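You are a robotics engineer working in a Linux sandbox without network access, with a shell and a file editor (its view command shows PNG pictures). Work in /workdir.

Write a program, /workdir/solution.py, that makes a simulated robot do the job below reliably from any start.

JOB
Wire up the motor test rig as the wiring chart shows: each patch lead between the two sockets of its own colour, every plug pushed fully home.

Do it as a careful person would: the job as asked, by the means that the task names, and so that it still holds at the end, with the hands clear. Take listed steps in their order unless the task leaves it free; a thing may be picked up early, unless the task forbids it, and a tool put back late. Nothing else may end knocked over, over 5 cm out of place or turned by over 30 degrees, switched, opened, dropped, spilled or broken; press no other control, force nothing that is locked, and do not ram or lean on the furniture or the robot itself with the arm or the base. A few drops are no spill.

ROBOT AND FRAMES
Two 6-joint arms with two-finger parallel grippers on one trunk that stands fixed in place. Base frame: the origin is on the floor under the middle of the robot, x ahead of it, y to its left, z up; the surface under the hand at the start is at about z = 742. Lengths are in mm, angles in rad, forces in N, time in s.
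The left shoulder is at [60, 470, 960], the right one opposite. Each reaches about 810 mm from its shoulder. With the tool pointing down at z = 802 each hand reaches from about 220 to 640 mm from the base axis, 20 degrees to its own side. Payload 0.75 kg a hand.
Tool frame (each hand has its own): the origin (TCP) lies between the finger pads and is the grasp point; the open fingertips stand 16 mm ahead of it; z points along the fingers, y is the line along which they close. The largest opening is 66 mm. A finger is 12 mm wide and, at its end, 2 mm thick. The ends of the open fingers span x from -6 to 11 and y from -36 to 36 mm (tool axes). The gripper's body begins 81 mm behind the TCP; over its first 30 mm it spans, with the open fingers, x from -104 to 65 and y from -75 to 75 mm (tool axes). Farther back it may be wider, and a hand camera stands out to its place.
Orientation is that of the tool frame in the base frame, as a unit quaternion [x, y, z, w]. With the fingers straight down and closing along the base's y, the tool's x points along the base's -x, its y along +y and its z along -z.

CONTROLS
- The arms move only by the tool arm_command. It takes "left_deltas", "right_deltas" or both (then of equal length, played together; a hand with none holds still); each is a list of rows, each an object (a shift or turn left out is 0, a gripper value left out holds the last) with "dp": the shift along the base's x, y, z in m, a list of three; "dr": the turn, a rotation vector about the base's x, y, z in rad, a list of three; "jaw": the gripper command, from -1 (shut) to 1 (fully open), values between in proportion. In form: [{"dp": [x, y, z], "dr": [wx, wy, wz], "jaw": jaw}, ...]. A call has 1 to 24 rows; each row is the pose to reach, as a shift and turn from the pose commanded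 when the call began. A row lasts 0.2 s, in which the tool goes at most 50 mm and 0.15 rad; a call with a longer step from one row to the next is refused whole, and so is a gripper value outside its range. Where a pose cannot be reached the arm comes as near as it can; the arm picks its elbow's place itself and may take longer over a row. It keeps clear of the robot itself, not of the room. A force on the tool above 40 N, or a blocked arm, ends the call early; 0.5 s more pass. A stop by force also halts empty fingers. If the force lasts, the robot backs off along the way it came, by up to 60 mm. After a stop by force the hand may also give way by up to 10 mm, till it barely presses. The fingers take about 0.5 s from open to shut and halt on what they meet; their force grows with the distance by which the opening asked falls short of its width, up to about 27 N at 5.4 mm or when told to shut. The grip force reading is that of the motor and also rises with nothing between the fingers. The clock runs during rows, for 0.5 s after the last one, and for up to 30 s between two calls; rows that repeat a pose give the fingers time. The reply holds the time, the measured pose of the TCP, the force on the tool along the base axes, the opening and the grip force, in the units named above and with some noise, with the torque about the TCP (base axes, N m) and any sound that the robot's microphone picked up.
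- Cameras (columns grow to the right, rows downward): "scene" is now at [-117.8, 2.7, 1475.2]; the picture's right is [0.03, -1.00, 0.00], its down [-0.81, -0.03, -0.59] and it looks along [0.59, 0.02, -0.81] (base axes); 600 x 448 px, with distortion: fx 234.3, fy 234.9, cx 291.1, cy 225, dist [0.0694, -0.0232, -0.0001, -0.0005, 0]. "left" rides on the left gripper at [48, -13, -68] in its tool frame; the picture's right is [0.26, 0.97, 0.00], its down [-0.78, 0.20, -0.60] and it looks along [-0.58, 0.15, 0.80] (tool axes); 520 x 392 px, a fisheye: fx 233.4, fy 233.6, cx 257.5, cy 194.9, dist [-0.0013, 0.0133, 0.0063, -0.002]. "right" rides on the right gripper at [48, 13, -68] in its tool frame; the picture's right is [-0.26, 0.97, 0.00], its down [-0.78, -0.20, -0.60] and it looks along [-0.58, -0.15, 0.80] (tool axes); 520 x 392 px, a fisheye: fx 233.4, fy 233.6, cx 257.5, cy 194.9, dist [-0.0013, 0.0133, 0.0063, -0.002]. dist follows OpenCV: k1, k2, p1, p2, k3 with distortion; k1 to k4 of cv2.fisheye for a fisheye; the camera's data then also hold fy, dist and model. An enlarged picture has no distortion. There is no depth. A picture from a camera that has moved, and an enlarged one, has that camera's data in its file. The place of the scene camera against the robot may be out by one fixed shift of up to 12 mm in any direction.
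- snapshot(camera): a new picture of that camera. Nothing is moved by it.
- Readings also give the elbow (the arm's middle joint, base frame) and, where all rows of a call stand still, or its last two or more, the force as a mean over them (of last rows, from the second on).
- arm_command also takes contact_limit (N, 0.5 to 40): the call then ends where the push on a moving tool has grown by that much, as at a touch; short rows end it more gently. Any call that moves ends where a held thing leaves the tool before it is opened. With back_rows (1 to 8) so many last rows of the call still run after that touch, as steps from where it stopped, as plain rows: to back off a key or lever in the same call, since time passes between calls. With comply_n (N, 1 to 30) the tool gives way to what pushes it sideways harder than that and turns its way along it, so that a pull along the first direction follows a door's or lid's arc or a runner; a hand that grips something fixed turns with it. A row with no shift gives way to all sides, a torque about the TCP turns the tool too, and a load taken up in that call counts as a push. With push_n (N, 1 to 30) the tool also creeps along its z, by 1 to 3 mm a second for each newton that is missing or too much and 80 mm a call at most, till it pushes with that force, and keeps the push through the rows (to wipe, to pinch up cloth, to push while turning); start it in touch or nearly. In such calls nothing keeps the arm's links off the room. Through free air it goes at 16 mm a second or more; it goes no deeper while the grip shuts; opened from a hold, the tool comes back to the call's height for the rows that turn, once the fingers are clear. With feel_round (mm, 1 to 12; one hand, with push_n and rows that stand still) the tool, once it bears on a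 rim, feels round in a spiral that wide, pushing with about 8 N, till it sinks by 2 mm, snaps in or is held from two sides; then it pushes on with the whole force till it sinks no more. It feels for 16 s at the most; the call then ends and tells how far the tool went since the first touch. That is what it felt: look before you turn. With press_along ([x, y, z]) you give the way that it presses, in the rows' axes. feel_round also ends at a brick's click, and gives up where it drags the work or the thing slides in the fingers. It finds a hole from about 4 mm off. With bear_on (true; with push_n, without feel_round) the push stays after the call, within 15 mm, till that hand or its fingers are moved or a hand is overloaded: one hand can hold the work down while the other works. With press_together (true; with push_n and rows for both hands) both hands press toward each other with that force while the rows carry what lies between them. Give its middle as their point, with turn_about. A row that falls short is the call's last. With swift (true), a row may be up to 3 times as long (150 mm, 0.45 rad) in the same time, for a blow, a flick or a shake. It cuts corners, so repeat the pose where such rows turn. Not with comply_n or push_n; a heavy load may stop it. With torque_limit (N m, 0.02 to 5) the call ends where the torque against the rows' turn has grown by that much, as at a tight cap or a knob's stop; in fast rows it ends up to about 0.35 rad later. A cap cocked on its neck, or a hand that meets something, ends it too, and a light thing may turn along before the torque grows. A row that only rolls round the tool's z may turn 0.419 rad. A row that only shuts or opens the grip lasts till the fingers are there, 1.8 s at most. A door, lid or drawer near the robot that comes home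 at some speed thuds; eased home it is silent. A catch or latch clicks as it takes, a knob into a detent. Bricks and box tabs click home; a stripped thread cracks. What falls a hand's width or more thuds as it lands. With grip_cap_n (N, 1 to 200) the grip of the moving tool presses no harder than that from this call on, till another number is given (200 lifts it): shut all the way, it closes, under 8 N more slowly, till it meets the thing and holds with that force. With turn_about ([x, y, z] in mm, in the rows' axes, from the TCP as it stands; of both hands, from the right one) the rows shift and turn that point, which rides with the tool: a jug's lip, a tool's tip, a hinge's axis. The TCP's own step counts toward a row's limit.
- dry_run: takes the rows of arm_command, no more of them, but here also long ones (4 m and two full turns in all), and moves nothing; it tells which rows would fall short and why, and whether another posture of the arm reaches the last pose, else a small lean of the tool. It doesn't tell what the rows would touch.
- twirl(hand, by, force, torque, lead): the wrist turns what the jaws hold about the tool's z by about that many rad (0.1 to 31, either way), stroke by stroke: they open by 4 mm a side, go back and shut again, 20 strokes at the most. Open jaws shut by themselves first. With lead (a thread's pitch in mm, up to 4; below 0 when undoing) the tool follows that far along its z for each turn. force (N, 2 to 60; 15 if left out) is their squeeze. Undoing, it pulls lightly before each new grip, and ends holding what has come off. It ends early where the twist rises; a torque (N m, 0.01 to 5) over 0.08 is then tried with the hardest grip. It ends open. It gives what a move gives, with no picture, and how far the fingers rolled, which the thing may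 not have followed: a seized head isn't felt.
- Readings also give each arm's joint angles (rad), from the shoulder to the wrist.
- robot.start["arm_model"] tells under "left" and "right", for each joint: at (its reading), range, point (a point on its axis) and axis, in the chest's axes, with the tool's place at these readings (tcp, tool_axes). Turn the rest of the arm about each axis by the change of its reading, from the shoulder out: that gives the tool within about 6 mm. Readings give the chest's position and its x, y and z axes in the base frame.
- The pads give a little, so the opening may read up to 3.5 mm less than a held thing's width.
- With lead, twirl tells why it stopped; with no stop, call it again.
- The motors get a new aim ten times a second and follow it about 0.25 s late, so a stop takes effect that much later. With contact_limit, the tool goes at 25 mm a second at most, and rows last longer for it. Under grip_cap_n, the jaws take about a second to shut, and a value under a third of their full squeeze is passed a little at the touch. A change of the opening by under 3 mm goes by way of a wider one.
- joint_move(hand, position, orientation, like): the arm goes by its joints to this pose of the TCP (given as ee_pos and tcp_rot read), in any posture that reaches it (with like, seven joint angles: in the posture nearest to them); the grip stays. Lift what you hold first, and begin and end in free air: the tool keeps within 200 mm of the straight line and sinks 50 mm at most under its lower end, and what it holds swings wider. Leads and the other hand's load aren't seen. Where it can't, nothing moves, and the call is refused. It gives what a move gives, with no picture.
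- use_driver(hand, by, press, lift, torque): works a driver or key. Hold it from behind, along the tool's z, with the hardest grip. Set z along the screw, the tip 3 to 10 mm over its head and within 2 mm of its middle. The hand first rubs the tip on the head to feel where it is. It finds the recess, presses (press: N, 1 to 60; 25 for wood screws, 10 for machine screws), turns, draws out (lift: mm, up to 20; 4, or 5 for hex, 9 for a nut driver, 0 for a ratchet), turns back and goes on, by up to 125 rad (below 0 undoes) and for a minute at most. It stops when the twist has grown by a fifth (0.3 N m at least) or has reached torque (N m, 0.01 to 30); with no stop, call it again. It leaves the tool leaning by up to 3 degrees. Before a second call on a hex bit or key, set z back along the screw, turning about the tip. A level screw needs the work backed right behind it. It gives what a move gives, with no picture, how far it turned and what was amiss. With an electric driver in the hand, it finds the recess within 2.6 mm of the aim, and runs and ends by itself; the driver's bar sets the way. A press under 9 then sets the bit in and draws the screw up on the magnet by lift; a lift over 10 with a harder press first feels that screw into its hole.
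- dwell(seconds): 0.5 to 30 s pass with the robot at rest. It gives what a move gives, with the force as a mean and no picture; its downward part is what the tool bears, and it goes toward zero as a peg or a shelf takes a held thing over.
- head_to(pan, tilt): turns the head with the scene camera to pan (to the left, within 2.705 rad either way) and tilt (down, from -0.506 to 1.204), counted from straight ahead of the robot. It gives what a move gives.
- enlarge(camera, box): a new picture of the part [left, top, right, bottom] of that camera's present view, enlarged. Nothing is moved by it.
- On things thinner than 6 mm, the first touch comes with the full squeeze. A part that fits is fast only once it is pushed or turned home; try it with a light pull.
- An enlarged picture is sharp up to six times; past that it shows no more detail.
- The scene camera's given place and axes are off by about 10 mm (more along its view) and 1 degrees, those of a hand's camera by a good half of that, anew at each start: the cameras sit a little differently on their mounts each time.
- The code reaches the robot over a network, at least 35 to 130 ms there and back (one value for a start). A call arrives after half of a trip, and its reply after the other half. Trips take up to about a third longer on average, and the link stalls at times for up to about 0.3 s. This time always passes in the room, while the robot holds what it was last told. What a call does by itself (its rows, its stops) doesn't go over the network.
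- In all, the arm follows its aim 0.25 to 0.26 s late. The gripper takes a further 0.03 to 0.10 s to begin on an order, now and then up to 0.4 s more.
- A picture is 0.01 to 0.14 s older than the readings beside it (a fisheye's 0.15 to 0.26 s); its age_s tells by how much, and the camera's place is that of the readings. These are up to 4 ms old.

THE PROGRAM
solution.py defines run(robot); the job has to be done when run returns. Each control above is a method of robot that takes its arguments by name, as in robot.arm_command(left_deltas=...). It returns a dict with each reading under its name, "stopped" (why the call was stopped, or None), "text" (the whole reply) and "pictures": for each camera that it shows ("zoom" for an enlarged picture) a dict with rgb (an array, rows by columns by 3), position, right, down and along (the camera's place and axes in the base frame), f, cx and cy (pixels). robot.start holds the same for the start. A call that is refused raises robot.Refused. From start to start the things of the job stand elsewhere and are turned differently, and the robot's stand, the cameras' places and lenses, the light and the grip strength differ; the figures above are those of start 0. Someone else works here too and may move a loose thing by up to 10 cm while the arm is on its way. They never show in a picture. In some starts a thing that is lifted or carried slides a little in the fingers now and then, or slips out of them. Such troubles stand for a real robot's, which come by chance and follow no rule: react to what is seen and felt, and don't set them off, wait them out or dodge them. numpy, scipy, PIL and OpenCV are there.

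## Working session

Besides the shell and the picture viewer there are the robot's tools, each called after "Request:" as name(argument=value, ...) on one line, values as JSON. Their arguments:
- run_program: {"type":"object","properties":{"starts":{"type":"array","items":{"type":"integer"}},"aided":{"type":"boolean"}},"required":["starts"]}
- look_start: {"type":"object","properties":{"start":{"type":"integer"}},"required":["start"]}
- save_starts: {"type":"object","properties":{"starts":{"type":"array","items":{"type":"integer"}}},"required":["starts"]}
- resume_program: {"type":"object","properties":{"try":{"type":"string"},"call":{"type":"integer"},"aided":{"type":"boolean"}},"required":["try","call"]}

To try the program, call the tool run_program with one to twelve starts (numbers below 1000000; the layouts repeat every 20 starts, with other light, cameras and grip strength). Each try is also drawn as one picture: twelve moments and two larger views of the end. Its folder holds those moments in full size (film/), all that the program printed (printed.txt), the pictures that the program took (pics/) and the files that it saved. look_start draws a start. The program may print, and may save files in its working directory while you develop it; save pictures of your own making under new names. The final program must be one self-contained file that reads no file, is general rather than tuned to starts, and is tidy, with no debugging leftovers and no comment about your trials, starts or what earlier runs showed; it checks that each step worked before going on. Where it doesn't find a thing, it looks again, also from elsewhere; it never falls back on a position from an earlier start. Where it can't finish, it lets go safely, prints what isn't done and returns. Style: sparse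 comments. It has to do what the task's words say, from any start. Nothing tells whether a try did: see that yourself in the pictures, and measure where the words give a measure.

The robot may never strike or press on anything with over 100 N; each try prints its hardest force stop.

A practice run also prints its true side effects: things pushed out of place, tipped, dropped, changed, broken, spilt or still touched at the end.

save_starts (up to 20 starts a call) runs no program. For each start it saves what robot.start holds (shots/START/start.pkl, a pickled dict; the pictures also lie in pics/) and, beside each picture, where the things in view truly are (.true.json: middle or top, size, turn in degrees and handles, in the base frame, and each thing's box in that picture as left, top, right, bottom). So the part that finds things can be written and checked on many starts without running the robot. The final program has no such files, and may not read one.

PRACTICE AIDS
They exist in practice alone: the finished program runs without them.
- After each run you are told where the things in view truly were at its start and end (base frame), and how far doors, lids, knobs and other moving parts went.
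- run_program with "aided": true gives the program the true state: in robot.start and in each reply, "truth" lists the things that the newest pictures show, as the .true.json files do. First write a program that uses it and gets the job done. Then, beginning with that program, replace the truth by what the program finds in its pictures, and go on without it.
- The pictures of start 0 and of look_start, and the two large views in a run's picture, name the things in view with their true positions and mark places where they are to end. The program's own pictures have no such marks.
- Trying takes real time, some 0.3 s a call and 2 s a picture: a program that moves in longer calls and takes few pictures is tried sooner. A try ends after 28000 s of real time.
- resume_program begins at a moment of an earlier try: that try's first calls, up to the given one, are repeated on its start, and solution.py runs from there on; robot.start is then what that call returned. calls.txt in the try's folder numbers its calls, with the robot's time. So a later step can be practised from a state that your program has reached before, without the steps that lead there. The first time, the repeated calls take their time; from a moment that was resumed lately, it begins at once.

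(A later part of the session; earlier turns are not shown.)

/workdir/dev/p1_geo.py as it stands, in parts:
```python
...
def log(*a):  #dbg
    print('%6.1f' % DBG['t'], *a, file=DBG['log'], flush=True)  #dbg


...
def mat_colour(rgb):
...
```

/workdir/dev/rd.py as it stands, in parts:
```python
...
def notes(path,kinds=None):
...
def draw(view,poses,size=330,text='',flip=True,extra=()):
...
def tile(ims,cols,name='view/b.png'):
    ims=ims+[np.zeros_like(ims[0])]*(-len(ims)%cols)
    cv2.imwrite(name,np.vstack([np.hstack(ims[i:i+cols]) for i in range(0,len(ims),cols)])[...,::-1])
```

View /workdir/view/b.png

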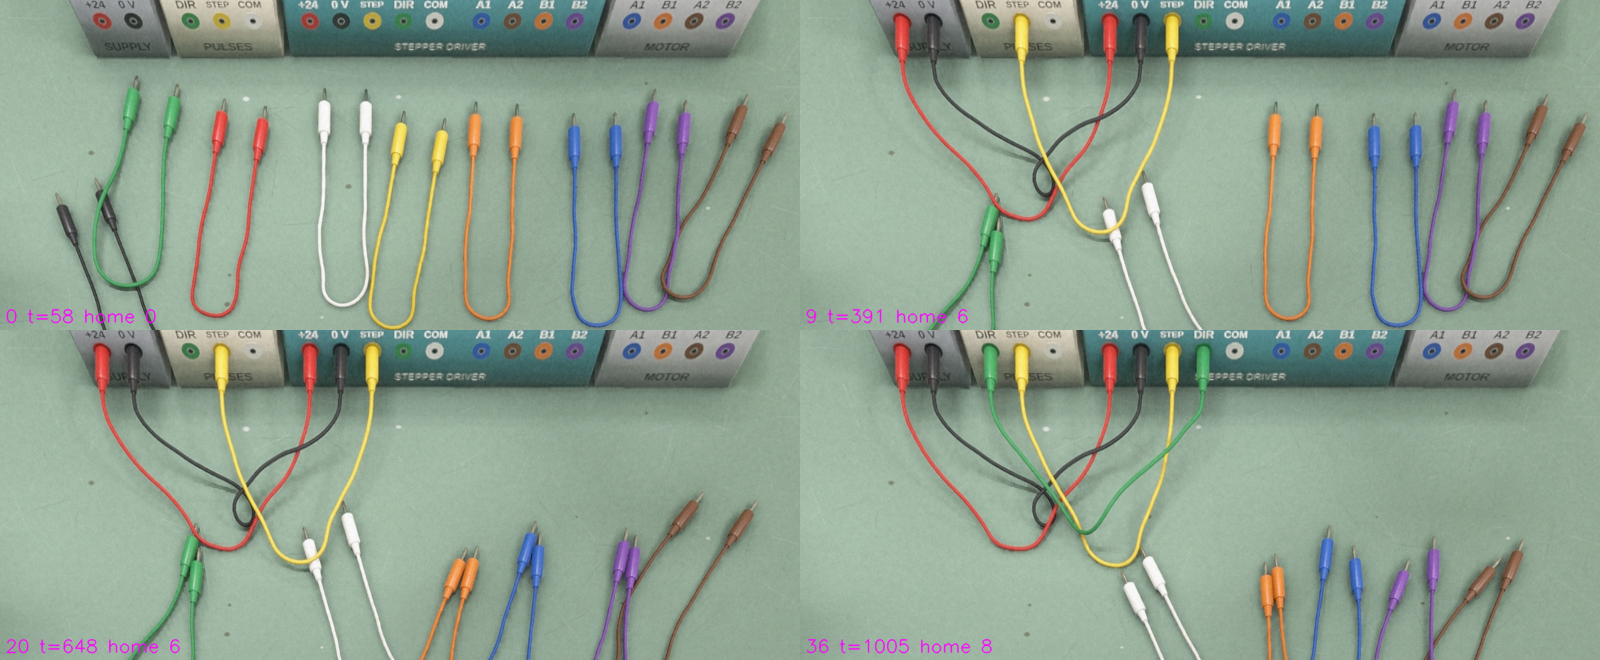

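```bash
cd /workdir && python3 - <<'E'
import sys
sys.path.insert(0,'dev')
from rd import *
import numpy as np
np.set_printoptions(precision=2,suppress=True)
N=list(notes('runs/022_start58',['move']))
for k,t,n in N[-3:]:
    print(t, n['goal'][:3,3], n['read'][:3,3], n['q'], len(n['rows']))
    print(n['reply']['text'][:1500])
    for r in n['rows']: print(np.array(r['dp'])*1000, np.array(r['dr']))
E
```

```text
1021.7 [307.6  -86.99 763.2 ] [307.6 -87.1 763.3] [ 1.2   0.6   1.9  -0.99  0.59  1.85] 2
clock: 1021.7
left_ee_pos: [335.4, 473.3, 949.6]
left_tcp_rot: [0.001, 0.968, 0.013, 0.249]
left_wrist_force: [-0.5, 0.4, -0.4]
left_ft_torque: [-0.03, -0.02, 0.0]
left_finger_gap: 20.8
left_gripper_force: 0.2
left_joint angles: [0.009, -0.503, 0.0, 2.512, -0.047, 0.632, 0.037]
left_elbow: [-33.0, 471.2, 1251.9]
right_ee_pos: [307.6, -87.1, 763.3]
right_tcp_rot: [-0.085, 0.958, 0.007, 0.275]
right_wrist_force: [-3.8, -5.4, 6.6]
right_ft_torque: [-0.08, 0.01, 0.0]
right_finger_gap: 15.2
right_gripper_force: 0.6
right_joint angles: [1.203, 0.6, 0.0, 1.902, -0.988, 0.595, 1.854]
right_elbow: [139.2, -265.9, 1174.0]
right joints allow a turn about the tool's z of: [1.222, -1.92]
chest position: [-0.2, -0.1, 960.2]
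chest axes: [[1.0, 0.0, 0.0001], [0.0, 1.0, 0.0], [-0.0001, 0.0, 1.0]]
head pan, tilt: [0.002, 0.918]
stops so far: 1
[-1.35  0.65  5.19] [ 0.01 -0.   -0.  ]
[-1.4   0.64  5.17] [ 0.01 -0.   -0.  ]
1023.9 [280.06 -86.61 767.58] [278.3 -86.9 767.7] [ 1.27  0.56  1.96 -1.    0.61  1.93] 2
clock: 1023.9
left_ee_pos: [335.4, 473.3, 949.6]
left_tcp_rot: [0.001, 0.968, 0.013, 0.249]
left_wrist_force: [1.2, -0.9, -0.2]
left_ft_torque: [0.0, -0.02, 0.03]
left_finger_gap: 20.8
left_gripper_force: 0.0
left_joint angles: [0.009, -0.503, 0.0, 2.512, -0.047, 0.632, 0.037]
left_elbow: [-33.0, 471.2, 1251.9]
right_ee_pos: [278.3, -86.9, 767.7]
right_tcp_rot: [-0.085, 0.957, 0.014, 0.275]
right_wrist_force: [1.7, 4.8, -3.1]
right_ft_torque: [-0.07, 0.0, -0.02]
right_finger_gap: 9.9
right_gripper_force: 32.3
right_joint angles: [1.272, 0.565, 0.0, 1.955, -0.997, 0.607, 1.932]
right_elbow: [122.1, -268.0, 1181.2]
right joints allow a turn about the tool's z of: [0.873, -0.349]
chest position: [-0.1, -0.1, 960.2]
chest axes: [[1.0, 0.0, 0.0], [0.0, 1.0, 0.0], [0.0, 0.0, 1.0]]
head pan, tilt: [0.002, 0.918]
stops so far: 1
[-15.62   1.85   5.92] [ 0.01 -0.01  0.01]
[-31.94   1.27  11.08] [ 0.02 -0.01  0.01]
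1024.8 [ 450.09 -132.37  798.17] [277.9 -87.1 776. ] [ 1.27  0.54  1.96 -0.97  0.62  1.91] 16
clock: 1024.8
left_ee_pos: [335.4, 473.3, 949.6]
left_tcp_rot: [0.001, 0.968, 0.013, 0.249]
left_wrist_force: [1.2, 0.2, 0.0]
left_ft_torque: [0.02, -0.02, 0.0]
left_finger_gap: 20.8
left_gripper_force: 0.0
left_joint angles: [0.009, -0.503, 0.0, 2.512, -0.047, 0.632, 0.037]
left_elbow: [-33.0, 471.2, 1251.9]
right_ee_pos: [277.9, -87.1, 776.0]
right_tcp_rot: [-0.082, 0.958, 0.016, 0.275]
right_wrist_force: [1.6, 3.5, -4.5]
right_ft_torque: [0.07, 0.04, -0.01]
right_finger_gap: 9.9
right_gripper_force: 33.1
right_joint angles: [1.272, 0.543, 0.0, 1.96, -0.972, 0.618, 1.908]
right_elbow: [121.0, -272.9, 1186.0]
right hand out of reach, approached as far as the arm can: row 1 (row 1: the arm would meet the robot's body; short by 4.0 mm and 0.0 rad)
right joints allow a turn about the tool's z of: [0.698, -0.524]
chest position: [-0.1, -0.1, 960.2]
chest axes: [[1.0, 0.0, 0.0], [0.0, 1.0, 0.0], [0.0, 0.0, 1.0]]
head pan, tilt: [0.002, 0.918]
stops so far: 1
[-1.85 -0.92 13.63] [-0.  0.  0.]
[-1.06  0.34 42.58] [-0. -0.  0.]
[-0.34  2.04 58.  ] [ 0. -0.  0.]
[-0.32  1.79 63.51] [ 0. -0.  0.]
[15.35 -3.97 58.79] [-0.01 -0.   -0.01]
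[ 44.64 -13.74  53.95] [-0.02  0.   -0.03]
[ 72.66 -21.24  54.3 ] [-0.03  0.   -0.04]
[100.66 -28.76  54.7 ] [-0.03 -0.   -0.05]
[128.64 -36.3   55.15] [-0.03 -0.   -0.07]
[156.6  -43.86  55.65] [-0.04 -0.01 -0.08]
[170.55 -47.92  55.89] [-0.04 -0.01 -0.09]
[176.09 -49.71  55.97] [-0.04 -0.01 -0.09]
[174.79 -50.77  39.05] [-0.04 -0.   -0.09]
[173.4  -51.91  22.22] [-0.05  0.   -0.09]
[173.4  -51.91  22.22] [-0.05  0.   -0.09]
[173.4  -51.91  22.22] [-0.05  0.   -0.09]
```

```bash
cd /workdir && cat dev/p3_plug.py; grep -n "def mat_colour" -A12 dev/p1_geo.py; grep -n "covered\|room\|hover" runs/022_start58/log.txt | cut -c1-110 | head -70
```

```text
from p2_arm import *
#--

# Points of a plug seen from above: along, across, whether they show its colour, weight.
PATTERN = np.array([(a, b, 1, 1) for a in (-11.5, -6, 0, 6, 11.5) for b in (-3.5, 0, 3.5)]
                   + [(a, b, 1, 1) for a in (-17, -23) for b in (-1.3, 1.3)] + [(-29, 0, 1, 2)]
                   + [(a, b, 0, 1.5) for a in (17.5, 22) for b in (-3, 0, 3)]
                   + [(a, b, 0, 0.5) for a in (-10, 0, 10) for b in (-8, 8)]
                   + [(a, b, 0, 0.5) for a in (-19, -25) for b in (-6.5, 6.5)], float)
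Fit = namedtuple('Fit', 'pose share misfit')


def lying(x, y, yaw):
    return frame(rot(Z * yaw), (x, y, LYING_Z))


def heading(T):
    return np.arctan2(T[1, 0], T[0, 0])


def dragged(plug, grip, pull):
    """Where a plug comes to lie when a point of its cable is drawn along."""
    place = plug[:2, 3]
    length = np.linalg.norm(place - grip[:2])
    for head in np.linspace(grip, grip + pull, 6)[1:, :2]:
        way = unit(place - head)
        place = head + length * way
    return lying(*place, np.arctan2(way[1], way[0]))


class TopView:
    """The table as seen from above at the height of lying plugs, a pixel to a millimetre."""

    def __init__(self, views, low, high):
        self.low = np.array(low, float)
        self.P = grid(np.r_[self.low, LYING_Z], X, np.arange(high[0] - low[0]), Y, np.arange(high[1] - low[1]))
        self.rgb, seen = mosaic(views, self.P)
        self.mat, self.views = mat_colour(self.rgb[seen]), views
        member = memberships(self.rgb, self.mat, COLOURS + ['mat'])
        bare = cv2.blur(member.pop('mat') * seen, (3, 3)) > 0.8
        table = cv2.morphologyEx(bare.astype(np.uint8), cv2.MORPH_CLOSE, np.ones((45, 45))) * seen
        self.table = table.astype(np.float32)
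        self.member = {c: m * table for c, m in member.items()}
        self.solid = {c: cv2.morphologyEx(m, cv2.MORPH_OPEN, np.ones((2, 2))) for c, m in self.member.items()}
        self.solid['black'] = np.minimum(1.5 * cv2.dilate(self.solid['black'], np.ones((3, 3))), 1)
        beside = {c: cv2.dilate(cv2.erode(m, np.ones((2, 2))), np.ones((6, 6))) > 0.5 for c, m in self.member.items()}
        for c, lighter in SHADE_OF.items():
            self.solid[c] = self.solid[c] * ~np.any([beside[other] for other in lighter], 0)
        self.leads = sum(self.solid.values())

    def best_view(self, point):
        return min(self.views, key=lambda v: np.abs(v.project(point) / v.rgb.shape[1::-1] - 0.5).max())

    def read(self, im, xy):
        uv = (xy - self.low)[..., ::-1].astype(np.float32)
        return cv2.remap(im, uv.reshape(len(uv), -1, 2), None, cv2.INTER_LINEAR).reshape(xy.shape[:-1])

    def plugs(self, colour, allowed=True, least=0.55):
        """Plugs of a colour as (score, pose), the best first."""
        member = cv2.morphologyEx(self.member[colour], cv2.MORPH_CLOSE, np.ones((3, 3)))
        core = cv2.blur(member, (7, 7)) * allowed
        spots = (core > 0.55) & (core >= cv2.dilate(core, np.ones((5, 5))) - 0.12)
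        spots[::2, ::2] = spots[1::2, 1::2] = False
        places = self.P[spots][np.argsort(-core[spots])[:1200], :2]
        if not len(places):
            return []
        yaws = np.arange(0, 2 * np.pi, np.pi / 24)
        offsets = np.stack([PATTERN[:, :2] @ rot(Z * a)[:2, :2].T for a in yaws])
        sign = PATTERN[:, 3] * (2 * PATTERN[:, 2] - 1)
        score = self.read(member, places[:, None, None] + offsets) @ sign / sign[sign > 0].sum()
        found = []
        while score.max() > least and len(found) < 5:
            i, j = np.unravel_index(np.argmax(score), score.shape)
            pose = lying(*places[i], yaws[j])
            found.append((score[i, j], pose))
            d = np.abs((places - places[i]) @ pose[:2, :2])
            score[(d[:, 0] < 24) & (d[:, 1] < 8)] = 0
        return found

    def covered(self, im, pose, along, across):
        """The mean of a map over a patch that is given in a lying pose's axes."""
        return self.read(im, apply(pose, grid(np.zeros(3), X, along, Y, across))[..., :2]).mean()

    def on_table(self, point, margin):
        """Whether the mat goes on for a margin on either side of a point."""
        return self.covered(self.table, lying(365, point[1], 0), np.arange(-40, 41, 10), [-margin, margin]) > 0.7

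    def follow(self, colour, xy, yaw):
        """Follows a cable in steps of 4 mm, also under others. Returns lying poses that point the way that it goes on."""
        own, turns = np.minimum(1.4 * cv2.GaussianBlur(self.solid[colour], (0, 0), 1), 1), np.linspace(-0.9, 0.9, 13)
        paths, scores, best = np.array([[[*xy, yaw]]]), np.zeros(1), (0, [])
        while paths.shape[1] < CABLE / 4 + 20 and scores[0] > best[0] - 8:
            yaws = paths[:, -1, 2:] + turns
            ends = paths[:, -1:, :2] + 4 * np.dstack([np.cos(yaws), np.sin(yaws)])
            fresh = (((ends[:, :, None] - paths[:, None, :-3, :2]) ** 2).sum(-1) > 64).all(-1)
            gain = np.maximum(self.read(own, ends) * fresh, 0.5 * self.read(self.leads, ends)) - 0.5 - 0.9 * np.abs(turns)
            steps, totals = np.dstack([ends, yaws]).reshape(-1, 3), (scores[:, None] + gain).ravel()
            order = np.argsort(-totals)
            kept = order[np.sort(np.unique(np.round(steps[order] / [3, 3, 0.35]) @ [1e6, 1e3, 1], return_index=True)[1])[:120]]
            paths, scores = np.concatenate([paths[kept // len(turns)], steps[kept, None]], 1), totals[kept]
            if scores[0] > best[0]:
                best = scores[0], paths[0, 1:]
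        return [lying(*step) for step in best[1]]


CHAMFER = 0.35
RIMS = [(BARREL_END, BARREL_R - CHAMFER), (-BARREL_END, BARREL_R - CHAMFER), (-BARREL_END, TAIL_R[0]), (TAIL_END, TAIL_R[1]),
        (TAIL_END, 1.8), (TAIL_END - 8, 1.8), (PIN_END, 2), (BARREL_END, 2)]


def plug_bodies(pose):
    """The barrel, tail, cable stub and pin of a plug, each as the points of its two rims."""
    a = np.arange(0, 2 * np.pi, np.pi / 8)
    rims = [np.c_[np.full(len(a), s), r * np.cos(a), r * np.sin(a)] for s, r in RIMS]
    return [apply(pose, np.r_[rims[i], rims[i + 1]]) for i in (0, 2, 4, 6)]


def outline(view, pose):
    """Points of a plug's coloured silhouette in its own frame, with their outward normals in the picture."""
    eye = apply(inverse(pose), view.T[:3, 3])
    angle = np.arctan2(eye[2], eye[1])
    round_ = angle + np.arange(0, 2 * np.pi, np.pi / 16)

    def points(s, r, a):
        return np.stack(np.broadcast_arrays(s, r * np.cos(a), r * np.sin(a)), -1)

    def shown(P):
        return view.project(apply(pose, P))
    rims = [points(s, r, round_) for s, r in RIMS]
    hulls = [view.project(body) for body in plug_bodies(pose)]
    P, along, part = [], [], []
    for i, count, swell in ((0, 8, CHAMFER), (2, 5, 0)):
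        s, r = (np.linspace(RIMS[i], RIMS[i + 1], count + 2)[1:-1] + [0, swell]).T
        for side in (1, -1):
            P.append(points(s, r, angle + side * np.arccos(np.minimum(r / np.hypot(*eye[1:]), 1))))
            along.append(np.tile(X, (count, 1)))
            part += [i // 2] * count
    for i in (0, 1, 3):
        P.append(rims[i])
        along.append(np.cross(X, unit(rims[i] * [0, 1, 1])))
        part += [i // 2] * len(round_)
    P, along, part = np.concatenate(P), np.concatenate(along), np.array(part)
    uv = shown(P)
    normal = unit(shown(P + 0.1 * along) - uv)[:, ::-1] * [1, -1]
    normal *= np.sign(((uv - np.array([h.mean(0) for h in hulls])[part]) * normal).sum(1))[:, None]
    scale = view.f[0] / np.linalg.norm(eye)
    depth = np.array([depth_in(uv + normal * 0.35 * scale, h) for h in hulls])
    keep = (depth.max(0) < 0) & (depth[part, np.arange(len(P))] < -0.25 * scale)
    return P[keep], normal[keep], scale


def fit_plug(view, colour, pose, spread, mat, covers=(), reaches=(3.5, 2, 1.2, 0.8)):
    """Fits a plug's silhouette. `spread` is the doubt of its pose in its own axes: three shifts, pitch and yaw.
    `covers` are bodies that hide it, or only blend with a black plug if marked as behind it.
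    The share is that of the visible outline which lies on an edge of its colour."""
    def moved(y):
        x = y * spread
        return pose @ frame(rot([0, x[3], x[4]]), x[:3])
    y = np.zeros(5)
    for reach in reaches:
        P, normal, scale = outline(view, moved(y))
        uv = view.project(apply(moved(y), P))
        clear = np.ones(len(P), bool)
        for corners, behind in covers:
            if not behind or colour == 'black':
                clear &= depth_in(uv, view.project(corners)) < -0.6 * scale
        P, normal, uv = P[clear], normal[clear], uv[clear]
        if len(P) < 10:
            return Fit(pose, 0, np.inf)
        step = max(0.1 * scale, 0.5)
        w, n = max(int(0.4 * scale / step), 2), int(reach * scale / step) + 2
        t = np.arange(-n - w, n + w + 1) * step
        rgb, ok = view.at(uv[:, None] + t[:, None] * normal[:, None])
        member = memberships(rgb, mat, [colour])[colour]
        value = np.dstack([rgb / mat, member])
        sums = np.cumsum(np.pad(value, ((0, 0), (1, 0), (0, 0))), 1) / w
        inner, outer = sums[:, w:-w - 1] - sums[:, :-2 * w - 1], sums[:, 2 * w + 1:] - sums[:, w + 1:-w]
        contrast = np.linalg.norm((inner - outer)[..., :3], axis=-1)
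        edge = np.sqrt(contrast) * np.maximum(inner - outer, 0)[..., 3] * np.exp(-0.3 * (t[w:-w] / t[-w]) ** 2) * ok[:, w:-w]
        best = np.clip(edge.argmax(1), 1, 2 * n - 1)
        rows = np.arange(len(P))
        near = np.clip(best[:, None] + np.arange(-w // 2, w // 2 + 2), 0, 2 * n)
        weight = contrast[rows[:, None], near] ** 6 + 1e-12
        target = uv + normal * ((t[w:-w][near] * weight).sum(1) / weight.sum(1) + 0.25 * scale * (colour == 'black'))[:, None]
        good = edge[rows, best] > 0.12
        if good.sum() < 8:
            return Fit(pose, 0, np.inf)
        noise = max(0.12 * scale, 0.4)

        def misfit(y):
            return ((view.project(apply(moved(y), P)) - target) * normal).sum(1)[good] / noise
        trust = np.ones(good.sum())
        for _ in range(5):
            e = misfit(y)
            J = np.stack([(misfit(y + 1e-3 * d) - e) / 1e-3 for d in np.eye(5)], 1)
            y = y - np.linalg.solve(0.25 * (J.T * trust) @ J + np.eye(5), 0.25 * (J.T * trust) @ e + y)
            trust = 1 / (1 + (misfit(y) / (1 + reach)) ** 2)
    e = misfit(y)
    return Fit(moved(y), (np.abs(e) < 3).sum() / len(P), (np.log1p(e * e).sum() + 2.5 * (len(P) - len(e))) / len(P))


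def standing_out(view, socket):
    """How far the plug in a socket stands out, from the shading at its rims; None if they don't show."""
    outs, a = np.arange(-1.5, 12, 0.1), np.linspace(-0.7, 0.7, 9)
    arc, score = np.c_[0 * a, np.sin(a), np.cos(a)], 0
    for (s, r), shade, sign in ((RIMS[0], 0.2, 1), (RIMS[1], 1.4, -1), (RIMS[3], -0.4, -1)):
        P = socket + (s - BARREL_END - shade - outs)[:, None, None] * X + r * arc
        near, far = (np.log(view.sample(P + d * X)[0].mean(-1) + 15) for d in (-0.8, 0.8))
        score += sign * np.median(near - far, 1)
    return outs[score.argmax()] if score.max() > 0.55 else None


def overlaid(view, colour, pose, mat, covers):
    """The share of the barrel's visible side that other leads cover. Thin streaks are gloss."""
    eye = apply(inverse(pose), view.T[:3, 3])
    a = np.arctan2(eye[2], eye[1]) + np.linspace(-0.8, 0.8, 9)
    uv = view.project(apply(pose, np.arange(-13, 14, 0.5)[:, None, None] * X + BARREL_R * np.c_[0 * a, np.cos(a), np.sin(a)]))
    shown = np.all([depth_in(uv, view.project(corners)) < -4 for corners, _ in covers], 0)
    things = np.pad(strange(view.at(uv)[0], mat, colour) * shown, 1)
    return cv2.morphologyEx(things, cv2.MORPH_OPEN, np.ones((3, 3))).sum() / max(shown.sum(), 1)
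148:def mat_colour(rgb):
149-    c = rgb.reshape(-1, 3)[::7].astype(np.float32) + 1
150-    a, b = c[:, 0] / c[:, 1], c[:, 2] / c[:, 1]
151-    c = c[(a > 0.68) & (a < 0.93) & (b > 0.72) & (b < 0.99) & (c[:, 1] > 70) & (c[:, 1] < 250)]
152-    if len(c) < 50:
153-        return np.array([135, 160, 138], np.float32)
154-    return np.median(c[c[:, 1] >= np.percentile(c[:, 1], 30)], 0)
155-
156-
157-def tone(rgb, mat):
158-    v = np.log(rgb / mat + 0.1) - np.float32(np.log(1.1))
159-    return np.stack([v[..., 0] - v[..., 1], v[..., 2] - v[..., 1], v.mean(-1)], -1)
160-
42: 168.6 hover red share 0.97 h 0.2 shift [1.15 0.2  0.24] [-0.01 -0.05 -0.29] q [ 0.93  0.52  1.86 -0.83  0.
43: 168.6   room [11.98  0.    5.    5.  ]
59: 205.7 hover red share 1.00 h -0.4 shift [ 0.79  0.38 -0.36] [ 0.06 -0.14  0.04] q [ 0.86  0.59  1.65 -0.52
60: 205.7   room [7.57 0.   5.   5.  ]
77: 243.6 hover black share 0.80 h -1.1 shift [ 1.26  1.28 -1.09] [ 0.5  -1.32  0.26] q [ 0.93  0.29  2.3  -1.
78: 243.6   room [2.96 0.   5.   5.  ]
93: 280.2 hover black share 0.78 h -1.7 shift [ 0.81  1.91 -1.68] [ 1.62 -1.2   0.1 ] q [ 0.62  0.35  2.18 -0.
94: 280.2   room [2.87 0.   5.   5.  ]
111: 322.2 hover yellow share 0.97 h 0.5 shift [-0.3   0.28  0.57] [ 0.01  0.77 -0.08] q [ 1.13  0.88  1.14 -0
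112: 322.2   room [4.16 0.   5.   5.  ]
129: 361.3 hover yellow share 0.97 h 0.1 shift [0.04 0.06 0.14] [ 0.65  0.88 -0.03] q [ 1.06  0.79  1.31 -0.39
130: 361.3   room [3.97 0.   5.   5.  ]
153: 434.7 hover blue share 0.95 h -0.1 shift [ 0.76 -0.69 -0.12] [-0.01  0.4  -0.1 ] q [ 0.88  0.42  2.04 -0.
154: 434.7   room [50.51  0.    1.5   1.5 ]
155: 434.7 covered
166: 483.3 hover purple share 0.93 h 0.5 shift [ 0.03 -0.15  0.57] [ 0.14  1.   -0.26] q [ 0.72  0.37  2.13 -1
167: 483.3   room [62.65  0.    1.5   1.5 ]
168: 483.3 covered
180: 519.2 hover purple share 0.88 h 1.2 shift [-0.59 -0.57  1.23] [ 0.13  1.72 -0.21] q [ 0.95  0.27  2.36 -1
181: 519.2   room [62.34  0.    1.5   1.5 ]
182: 519.2 covered
195: 563.7 hover orange share 0.95 h 0.9 shift [-0.99 -0.47  0.97] [ 0.1   0.6  -0.06] q [ 1.22  0.53  1.83 -0
196: 563.7   room [50.91  0.    1.5   1.5 ]
197: 563.7 covered
209: 608.4 hover orange share 0.93 h 1.6 shift [-0.07 -0.67  1.65] [ 0.19  0.7  -0.25] q [ 1.28  0.62  1.65 -0
210: 608.4   room [49.64  0.    1.5   1.5 ]
211: 608.4 covered
224: 655.2 hover blue share 0.91 h 0.9 shift [ 0.13 -1.01  0.95] [ 0.54  1.7  -0.11] q [ 1.17  0.51  1.87 -0.7
225: 655.2   room [55.79  0.    1.5   1.5 ]
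226: 655.2 covered
238: 700.0 hover brown share 0.00 h -0.0 shift [0. 0. 0.] [0. 0. 0.] q [ 0.86  0.36  2.17 -0.84  0.77  2.09]
243: 711.3 hover brown share 0.00 h -0.0 shift [0. 0. 0.] [0. 0. 0.] q [ 0.76  0.24  2.4  -1.05  0.61  2.15]
254: 753.5 hover brown share 0.15 h 18.9 shift [-7.17  2.43 18.88] [-10.06 -12.29   0.22] q [ 1.05  0.29  2.29
267: 798.0 hover white share 0.55 h 1.1 shift [ 0.24 -0.2   1.17] [-0.1   0.44 -0.1 ] q [ 1.25  0.77  1.35 -0.
268: 798.0   room [50.95  0.    1.5   1.5 ]
269: 798.0 covered
281: 841.3 hover green share 0.86 h -0.2 shift [ 0.66  0.67 -0.2 ] [0.09 0.71 0.44] q [ 1.12  0.28  2.31 -1.1 
282: 841.3   room [5.44 0.   1.5  5.  ]
297: 876.3 hover green share 0.91 h -0.4 shift [ 0.96  0.2  -0.43] [ 0.18  0.48 -0.17] q [ 0.96  0.25  2.37 -1
298: 876.3   room [2.68 0.   5.   5.  ]
313: 914.2 hover white share 0.47 h 0.8 shift [ 0.52 -0.17  0.82] [-0.33  0.64 -0.17] q [ 1.27  0.67  1.56 -0.
317: 925.4 hover purple share 0.84 h 1.8 shift [-0.54 -0.74  1.78] [ 0.44  2.12 -0.35] q [ 1.07  0.29  2.29 -1
318: 925.4   room [59.56  0.    1.5   1.5 ]
319: 925.4 covered
331: 968.4 hover orange share 0.95 h 2.1 shift [-0.13 -0.62  2.14] [ 0.03  2.38 -0.46] q [ 1.11  0.53  1.73 -0
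332: 968.4   room [59.12  0.    1.5   1.5 ]
333: 968.4 covered
345:1012.1 hover orange share 0.79 h 1.4 shift [ 0.14 -1.03  1.4 ] [-0.05  0.68  0.08] q [ 1.26  0.47  1.95 -0
346:1012.1   room [46.36  0.    1.5   1.5 ]
```

```bash
cd /workdir && sed -n 1,260p dev/p1_geo.py
```

```text
from collections import Counter, defaultdict, namedtuple
from itertools import combinations, product

import cv2
import numpy as np
from scipy.optimize import least_squares
from scipy.spatial.transform import Rotation as Rot

# Lengths in mm. The world frame is the base frame, tied to the rig as the scene camera sees it.
TABLE = 742.0
SOCKET_Z = TABLE + 42.0
DISC_R = 8.5
SOCKETS = [('red', 0), ('black', 30), ('green', 85), ('yellow', 115), ('white', 145), ('red', 200), ('black', 230),
           ('yellow', 260), ('green', 290), ('white', 320), ('blue', 365), ('brown', 395), ('orange', 425),
           ('purple', 455), ('blue', 510), ('orange', 540), ('brown', 570), ('purple', 600)]
ALONG = np.array([s[1] for s in SOCKETS], float)

# A plug's frame lies in the middle of its barrel, with x toward the pin.
BARREL_R, BARREL_END, PIN_END, TAIL_END = 5.95, 14.4, 30.4, -25.6
TAIL_R = (4.2, 2.8)
LYING_Z = TABLE + BARREL_R
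CABLE = 330.0

# Log colour against the mat: red - green, blue - green, lightness.
TONES = dict(red=(1.3, 0.02, -0.45), green=(-0.62, -0.38, -0.4), yellow=(0.34, -1.08, 0.0), orange=(0.72, -0.62, -0.15),
             blue=(-0.32, 0.73, -0.34), purple=(0.58, 0.82, -0.2), brown=(0.48, -0.17, -0.7), black=(0.14, 0.1, -0.8),
             white=(0.17, 0.11, 0.4))
COLOURS = list(TONES)
# The colours whose shaded side or edge can pass for another one.
SHADE_OF = dict(brown=('orange', 'yellow', 'red'), orange=('yellow',), red=('orange',), black=[c for c in TONES if c != 'black'])
X, Y, Z = np.eye(3)
import pickle, time, os  #dbg
np.set_printoptions(precision=2, suppress=True, linewidth=220)  #dbg
DBG = dict(file=None, log=None, t=0)  #dbg
def note(kind, **data):  #dbg
    if 'reply' in data: DBG['t'] = data['reply']['clock']; data['reply'] = {k: v for k, v in data['reply'].items() if k != 'pictures'}  #dbg
    data = {k: dict(v.__dict__, isview=1) if isinstance(v, View) else [dict(w.__dict__, isview=1) for w in v] if k == 'views' else v for k, v in data.items()}  #dbg
    if DBG['file']: pickle.dump((kind, DBG['t'], data), DBG['file']); DBG['file'].flush()  #dbg
def log(*a):  #dbg
    print('%6.1f' % DBG['t'], *a, file=DBG['log'], flush=True)  #dbg


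def rot(v):
    return cv2.Rodrigues(np.array(v, float))[0]


def rotvec(R):
    return Rot.from_matrix(R).as_rotvec()


def frame(R=np.eye(3), p=(0, 0, 0)):
    T = np.eye(4)
    T[:3, :3], T[:3, 3] = R, p
    return T


def inverse(T):
    return frame(T[:3, :3].T, -T[:3, :3].T @ T[:3, 3])


def apply(T, P):
    return np.asarray(P) @ T[:3, :3].T + T[:3, 3]


def unit(v):
    return v / (np.linalg.norm(v, axis=-1, keepdims=True) + 1e-12)


def nudge(T, x):
    return frame(rot(x[3:6]) @ T[:3, :3], T[:3, 3] + x[:3])


def shifted(T, d):
    return frame(p=d) @ T


def difference(a, b):
    return np.r_[a[:3, 3] - b[:3, 3], rotvec(a[:3, :3] @ b[:3, :3].T)]


def sigmoid(x):
    return 1 / (1 + np.exp(-np.clip(x, -30, 30)))


def grid(origin, a, us, b, vs):
    return origin + np.asarray(us)[:, None, None] * a + np.asarray(vs)[None, :, None] * b


def peak(m):
    i, j = np.unravel_index(np.argmax(m), m.shape)
    if not (0 < i < m.shape[0] - 1 and 0 < j < m.shape[1] - 1):
        return None

    def off(a, b, c):
        return 0.5 * (a - c) / min(a - 2 * b + c, -1e-9)
    return i + off(*m[i - 1:i + 2, j]), j + off(*m[i, j - 1:j + 2]), m[i, j]


class View:
    """A picture with the pose of its camera: `told` as given, `T` as corrected."""

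    def __init__(self, pic):
        self.rgb = pic['rgb']
        self.f = np.array([pic['f'], pic.get('fy', pic['f'])])
        self.c = np.array([pic['cx'], pic['cy']])
        self.dist, self.fisheye = pic.get('dist'), pic.get('model') == 'fisheye'
        axes = Rot.from_matrix(np.array([pic['right'], pic['down'], pic['along']]).T).as_matrix()
        self.T = self.told = frame(axes, pic['position'])

    def local(self, P):
        return (P - self.T[:3, 3]) @ self.T[:3, :3]

    def pixels(self, c):
        d = self.dist
        if self.fisheye:
            r = np.hypot(c[..., 0], c[..., 1]) + 1e-9
            t = np.arctan2(r, c[..., 2])
            k = t * np.polyval([*d[::-1], 1], t * t) / r
        else:
            k = 1 / np.maximum(c[..., 2], 1e-3)
            if d is not None:
                r2 = np.minimum((c[..., 0] ** 2 + c[..., 1] ** 2) * k * k, 3)
                k = k * (1 + d[0] * r2 + d[1] * r2 * r2)
        return c[..., :2] * k[..., None] * self.f + self.c

    def project(self, P):
        return self.pixels(self.local(P))

    def at(self, uv):
        uv = uv.astype(np.float32)
        h, w = self.rgb.shape[:2]
        ok = (uv[..., 0] >= 0) & (uv[..., 1] >= 0) & (uv[..., 0] <= w - 1) & (uv[..., 1] <= h - 1)
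        return cv2.remap(self.rgb, uv, None, cv2.INTER_LINEAR, borderMode=cv2.BORDER_REPLICATE).astype(np.float32), ok

    def sample(self, P):
        return self.at(self.project(P))


def mosaic(views, P):
    im, seen = np.zeros(P.shape, np.float32), np.zeros(P.shape[:2], bool)
    for v in views:
        a, ok = v.sample(P)
        im[ok] = a[ok]
        seen |= ok
    return im, seen


def mat_colour(rgb):
    c = rgb.reshape(-1, 3)[::7].astype(np.float32) + 1
    a, b = c[:, 0] / c[:, 1], c[:, 2] / c[:, 1]
    c = c[(a > 0.68) & (a < 0.93) & (b > 0.72) & (b < 0.99) & (c[:, 1] > 70) & (c[:, 1] < 250)]
    if len(c) < 50:
        return np.array([135, 160, 138], np.float32)
    return np.median(c[c[:, 1] >= np.percentile(c[:, 1], 30)], 0)


def tone(rgb, mat):
    v = np.log(rgb / mat + 0.1) - np.float32(np.log(1.1))
    return np.stack([v[..., 0] - v[..., 1], v[..., 2] - v[..., 1], v.mean(-1)], -1)


def unlikeness(t, centre, colour):
    """Squared distance of tones from a shade of a lead's colour, in standard deviations."""
    a, b, light = map(float, centre)
    m = float(np.hypot(a, b))
    along = (t[..., 0] * a + t[..., 1] * b) / m - m
    across = (t[..., 1] * a - t[..., 0] * b) / m
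    dl = t[..., 2] - light
    if colour in ('black', 'white'):
        dl = np.maximum(dl if colour == 'black' else -dl, 0)
        return (along / 0.07) ** 2 + (across / 0.06) ** 2 + (dl / (0.3 if colour == 'black' else 0.15)) ** 2
    return (along / (0.02 + 0.2 * m)) ** 2 + (across / (0.05 + 0.06 * m)) ** 2 + (dl / 0.4) ** 2


def memberships(rgb, mat, colours=COLOURS):
    """How far each pixel belongs to each of these colours of leads, or to the 'mat'."""
    t, like = tone(rgb, mat), {}
    for c, (a, b, light) in TONES.items():
        lit = 1.1 * np.exp(light + np.array([a, 0, b]) - (a + b) / 3) + 0.02
        shades = [TONES[c], tone(np.minimum(lit * mat, 255), mat)][:1 if c == 'black' else 2]
        like[c] = np.exp(-0.5 * np.minimum(np.min([unlikeness(t, s, c) for s in shades], 0), 60))
    dl = np.maximum(np.maximum(-0.7 - t[..., 2], t[..., 2] - 0.2), 0)
    like['mat'] = 2 * np.exp(-0.5 * np.minimum((t[..., 0] ** 2 + t[..., 1] ** 2) / 0.045 ** 2 + (dl / 0.15) ** 2, 60))
    total = sum(like.values()) + 0.01
    return {c: like[c] / total for c in colours}


def strange(rgb, mat, colour, own=True):
    """How far each pixel shows a lead, whatever the light on it. Where `own`, this colour doesn't count."""
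    return np.min([sum(m * np.logical_not(own) if c == colour else m for c, m in memberships(rgb, mat * light).items())
                   for light in (1.5, 1, 0.6, 0.35)], 0)


def socket_shapes(u, v):
    """What a socket on its panel is made of: ground, slope of the light, disc, hole and metal ring."""
    r = np.hypot(u, v)
    return np.stack([np.ones_like(r), v] + [sigmoid((a - r) / 0.3) for a in (DISC_R, 2.45, 3.25)], 1)


def disc_fit(im, step):
    """At each place of a face-on picture: the share of its variance that a socket explains, and the disc's colour."""
    n = int(12 / step)
    v, u = np.mgrid[-n:n + 1, -n:n + 1] * step
    r = np.hypot(u, v)
    use = r <= 12
    Q = np.linalg.qr(socket_shapes(u[use], v[use]))[0]

    def corr(img, w):
        k = np.zeros(r.shape, np.float32)
        k[use] = w
        return cv2.filter2D(img, -1, k)[n:-n, n:-n]
    im = im - 128
    parts = [(corr(im, q) ** 2).sum(-1) for q in Q.T]
    total = corr((im * im).sum(-1), 1) - parts[0] - parts[1]
    ring = (r[use] > 4) & (r[use] < 7.5)
    return sum(parts[2:]) / (np.maximum(total, 0) + 40 * use.sum()), corr(im, ring / ring.sum()) + 128, n


def match_row(views, x, y, half, least, tolerance):
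    """Finds the row of sockets near the plane at x. Returns {socket: place on that plane}."""
    step = 0.75
    P = grid(np.array([x, y, SOCKET_Z]), -Z, np.arange(-110, 110, step), -Y, np.arange(-half, half, step))
    im, ok = mosaic(views, P)
    score, colour, n = disc_fit(im, step)
    hit = (score == cv2.dilate(score, np.ones((21, 21)))) & (score > 0.35) & ok[n:-n, n:-n]
    order = np.argsort(-score[hit])[:40]
    C, t = P[n:-n, n:-n][hit][order], tone(colour[hit][order], mat_colour(views[0].rgb))
    hue = np.array([np.hypot(*(t[:, :2] - TONES[c][:2]).T) / (0.2 + 0.35 * np.hypot(*TONES[c][:2])) for c, _ in SOCKETS])
    pairs = np.argwhere(hue < 1)
    best, found = 0, {}
    for i, a in pairs:
        for j, b in pairs[pairs[:, 0] > i]:
            along = (C[b] - C[a]) / (ALONG[j] - ALONG[i])
            if 0.7 < -along[1] < 1.4 and abs(along[2]) < 0.2:
                d = np.linalg.norm((C[a] + np.outer(ALONG - ALONG[i], along))[:, None] - C, axis=2) + 99 * (hue > 1)
                good = np.flatnonzero(d.min(1) < tolerance)
                worth = (2 - d.min(1)[good] / tolerance).sum()
                if worth > best and len(good) >= least:
                    best, found = worth, {k: C[d[k].argmin()] for k in good}
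    return found


def depth_in(uv, corners):
    """How many pixels each point lies inside the hull of the corners."""
    hull = cv2.convexHull(corners.astype(np.float32))[:, 0]
    edge = unit(np.roll(hull, -1, 0) - hull)
    normal = np.stack([-edge[:, 1], edge[:, 0]], 1)
    return (uv @ normal.T - (hull * normal).sum(1)).min(-1)


def find_socket(view, centre, reach, hidden=(), least=0.45):
    """Where an empty socket shows within `reach` of its expected place, or None. `hidden` are bodies before it."""
    g = np.arange(-reach - 11, reach + 11, 0.5)
    P = grid(centre, Z, g, Y, g)
    uv = view.project(P)
    im, ok = view.at(uv)
    for corners in hidden:
        ok &= depth_in(uv, view.project(corners)) < -0.01 * view.f[0]
    rgb, (u, v) = im[ok], (P[ok] - centre)[:, 1:].T
```

```bash
cd /workdir && python3 - <<'E'
import sys
sys.path.insert(0,'dev')
from rd import *
np.set_printoptions(precision=2,suppress=True)
ims=[]
for k,t,n in notes('runs/022_start58',['hover']):
    v=n['view']; m=mat_colour(v.rgb)
    med=np.median(v.rgb.reshape(-1,3),0)
    print(t,n['hand'],n['colour'],m,med, med[0]/med[1], med[2]/med[1])
    if len(ims)<20 : ims.append(draw(v,[],size=300,text='%d %s %s'%(t,n['hand'],n['colour'])))
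tile(ims,5)
E
```

```text
168.6 left red [125. 154. 127.] [117. 139. 114.] 0.841726618705036 0.8201438848920863
205.7 left red [113. 140. 116.] [ 95. 115.  93.] 0.8260869565217391 0.808695652173913
243.6 left black [128. 159. 132.] [108. 136. 111.] 0.7941176470588235 0.8161764705882353
280.2 left black [109. 135. 112.] [ 89. 112.  90.] 0.7946428571428571 0.8035714285714286
322.2 left yellow [123. 153. 126.] [113. 139. 104.] 0.8129496402877698 0.7482014388489209
361.3 left yellow [111. 137. 112.] [ 97. 120.  93.] 0.8083333333333333 0.775
434.7 right blue [135. 160. 138.] [122. 125. 103.] 0.976 0.824
483.3 right purple [135. 160. 138.] [121. 122.  99.] 0.9918032786885246 0.8114754098360656
519.2 right purple [135. 160. 138.] [127. 124. 105.] 1.0241935483870968 0.8467741935483871
563.7 right orange [135. 160. 138.] [118. 112.  88.] 1.0535714285714286 0.7857142857142857
608.4 right orange [135. 160. 138.] [119. 114.  88.] 1.043859649122807 0.7719298245614035
655.2 right blue [135. 160. 138.] [112. 112.  95.] 1.0 0.8482142857142857
700.0 right brown [135. 160. 138.] [120. 122.  95.] 0.9836065573770492 0.7786885245901639
711.3 right brown [135. 160. 138.] [126. 129.  99.] 0.9767441860465116 0.7674418604651163
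753.5 right brown [135. 160. 138.] [112. 112.  88.] 1.0 0.7857142857142857
798.0 right white [135. 160. 138.] [137. 140. 108.] 0.9785714285714285 0.7714285714285715
841.3 left green [125. 155. 129.] [109. 140. 111.] 0.7785714285714286 0.7928571428571428
876.3 left green [125. 154. 128.] [108. 137. 110.] 0.7883211678832117 0.8029197080291971
914.2 right white [135. 160. 138.] [129. 132. 102.] 0.9772727272727273 0.7727272727272727
925.4 right purple [135. 160. 138.] [114. 106.  94.] 1.0754716981132075 0.8867924528301887
968.4 right orange [135. 160. 138.] [112. 110.  84.] 1.018181818181818 0.7636363636363637
1012.1 right orange [135. 160. 138.] [114. 104.  82.] 1.0961538461538463 0.7884615384615384
```

View /workdir/view/b.png

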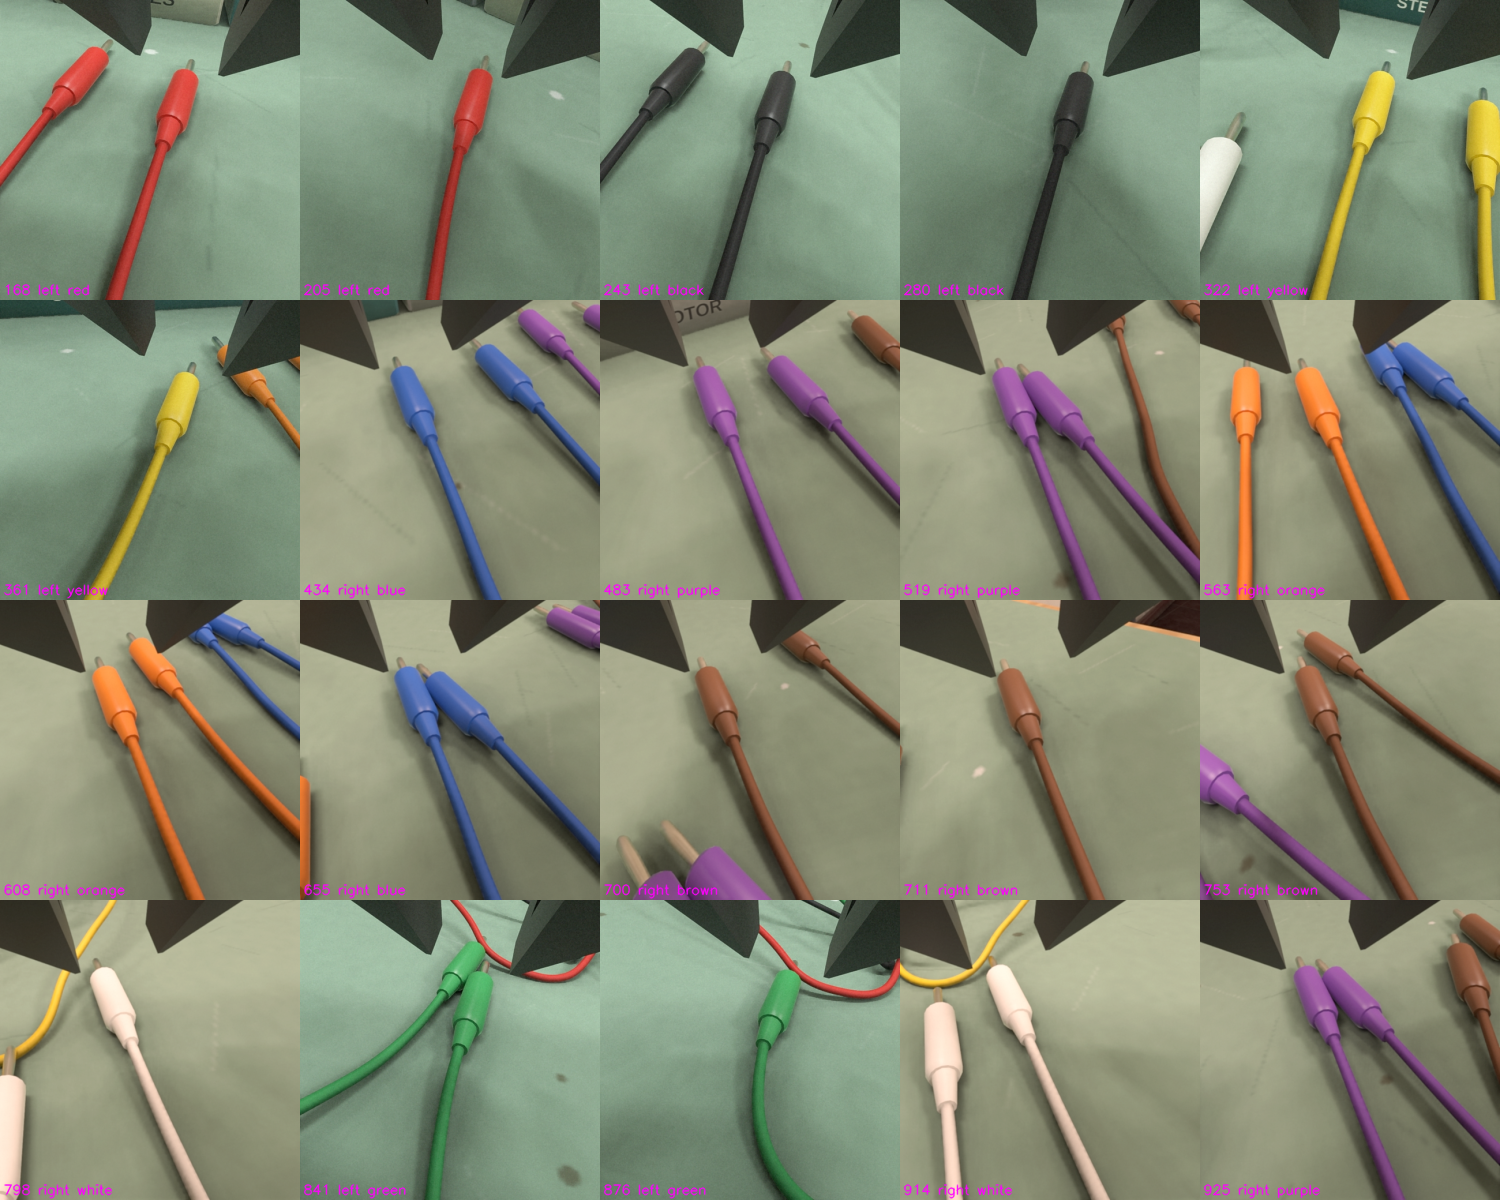

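```bash
cd /workdir && grep -n "mat_colour" dev/p[0-9]*.py; sed -n 260,330p dev/p1_geo.py; ls -d runs/*/notes.pkl | wc -l; du -sh runs; df -h /workdir | tail -1; ls shots | tr '\n' ' '
```

```text
dev/p1_geo.py:148:def mat_colour(rgb):
dev/p1_geo.py:227:    C, t = P[n:-n, n:-n][hit][order], tone(colour[hit][order], mat_colour(views[0].rgb))
dev/p2_arm.py:25:    p = peak(cv2.matchTemplate(np.minimum(grey, 0.8 * mat_colour(view.rgb)[1]), shape, cv2.TM_CCOEFF_NORMED))
dev/p3_plug.py:38:        self.mat, self.views = mat_colour(self.rgb[seen]), views
dev/p6_job.py:178:        arm.mat = mat_colour(view.rgb)

    def misfit(c, use):
        A = socket_shapes(u[use] - c[0], v[use] - c[1])
        return [rgb[use] - B @ np.linalg.solve(B.T @ B + 1e-3 * np.eye(B.shape[1]), B.T @ rgb[use]) for B in (A, A[:, :2], A[:, :3])]

    def near(c, r=11):
        return np.hypot(u - c[0], v - c[1]) < r

    def merit(c):
        if near(c, 4).sum() < 60:
            return 0, 0
        full, ground, disc = [(e * e).sum() + 10 * len(e) for e in misfit(c, near(c))]
        return 1 - full / ground, 1 - full / disc
    steps = np.arange(-reach, reach + 0.1, 1.5)
    c = max(((a, b) for a in steps for b in steps), key=lambda c: sum(merit(c)))
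    if sum(merit(c)) > 0.3:
        use = near(c)
        c = least_squares(lambda x: misfit(x, use)[0].ravel(), c, loss='soft_l1', f_scale=8, xtol=1e-3, ftol=1e-4).x
    whole, core = merit(c)
    DBG['sock'] = whole, core  #dbg
    return centre + np.r_[0, c] if whole > least and core > least - 0.33 and np.abs(c).max() < reach + 1 else None


def find_rig(views):
    """The sockets' places, and the scene camera's pose corrected to agree with them."""
    v = views[0]
    eye = v.T[:3, 3]
    hits = match_row(views, 535.0, 0, 620, 12, 3)
    if not hits:
        return None
    K, P = list(hits), np.array(list(hits.values()))
    level = eye + (P - eye) * ((SOCKET_Z - eye[2]) / (P[:, 2] - eye[2]))[:, None]
    S = np.array([level[:, 0].mean(), (level[:, 1] + ALONG[K]).mean(), SOCKET_Z]) - np.outer(ALONG, Y)
    rays = unit(v.local(P))

    def cost(x):
        return np.r_[(unit(apply(inverse(nudge(v.told, x)), S[K])) - rays).ravel() / 3e-4, x[:3] / 10, x[3:] / 0.015]
    return S, nudge(v.told, least_squares(cost, np.zeros(6), x_scale=[1, 1, 1, .001, .001, .001]).x)
64
11G	runs
/dev/vda        252G   12G   70G  15% /
0 1 10 11 12 13 14 15 16 17 18 19 2 3 4 48 5 6 7 8 9 
```

```bash
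cd /workdir && cat > dev/m1.py <<'E'
import sys; sys.path.insert(0,'dev')
from rd import *
import glob
def mode(rgb):
    c = rgb.reshape(-1, 3)[::7].astype(np.float32) + 1
    c = c[(c[:,1]>70)&(c.max(1)<250)]
    t = np.log(c[:, ::2] / c[:, 1:2])
    H,ea,eb=np.histogram2d(*t.T,bins=100,range=[(-0.7,0.3),(-0.7,0.3)])
    H=cv2.GaussianBlur(H,(0,0),2)
    i,j=np.unravel_index(H.argmax(),H.shape)
    m=np.array([ea[i],eb[j]])+0.005
    return m,(np.linalg.norm(t-m,axis=1)<0.06).sum()*7/(rgb.size/3)
out={}
for p in sorted(glob.glob('runs/0*/notes.pkl')):
    r=p.split('/')[1]
    if int(r[:3])<12: continue
    S=defaultdict(list); nl=0
    for k,t,d in notes('runs/'+r,('tips','hover','look','station')):
        if k=='look':
            nl+=1
            if nl<2:
                for v in d['views']: S['scene'].append(v.rgb.reshape(-1,3)[::7].copy())
        else: S[d['hand']+' '+k].append(d['view'].rgb.reshape(-1,3)[::7].copy())
    out[r]=dict(S)
    print(r,flush=True)
pickle.dump(out,open('/tmp/mats.pkl','wb'))
E
time python3 dev/m1.py | tr '\n' ' '
```

```text
012_start0 012_start1 012_start3 012_start4 013_start0 013_start1 013_start3 013_start5 014_start20 014_start21 014_start23 014_start25 015_start22 015_start24 015_start26 015_start27 016_start28 016_start29 016_start30 016_start44 017_start31 017_start32 017_start33 017_start34 017_start35 017_start36 017_start37 017_start64 018_start38 018_start39 018_start40 018_start41 018_start42 018_start43 018_start45 018_start46 018_start47 018_start48 018_start49 018_start50 020_start48 021_start48 022_start51 022_start52 022_start53 022_start54 022_start55 022_start56 022_start57 022_start58 022_start59 022_start66 022_start68 022_start84 
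real	0m4.466s
user	0m1.526s
sys	0m2.629s
```

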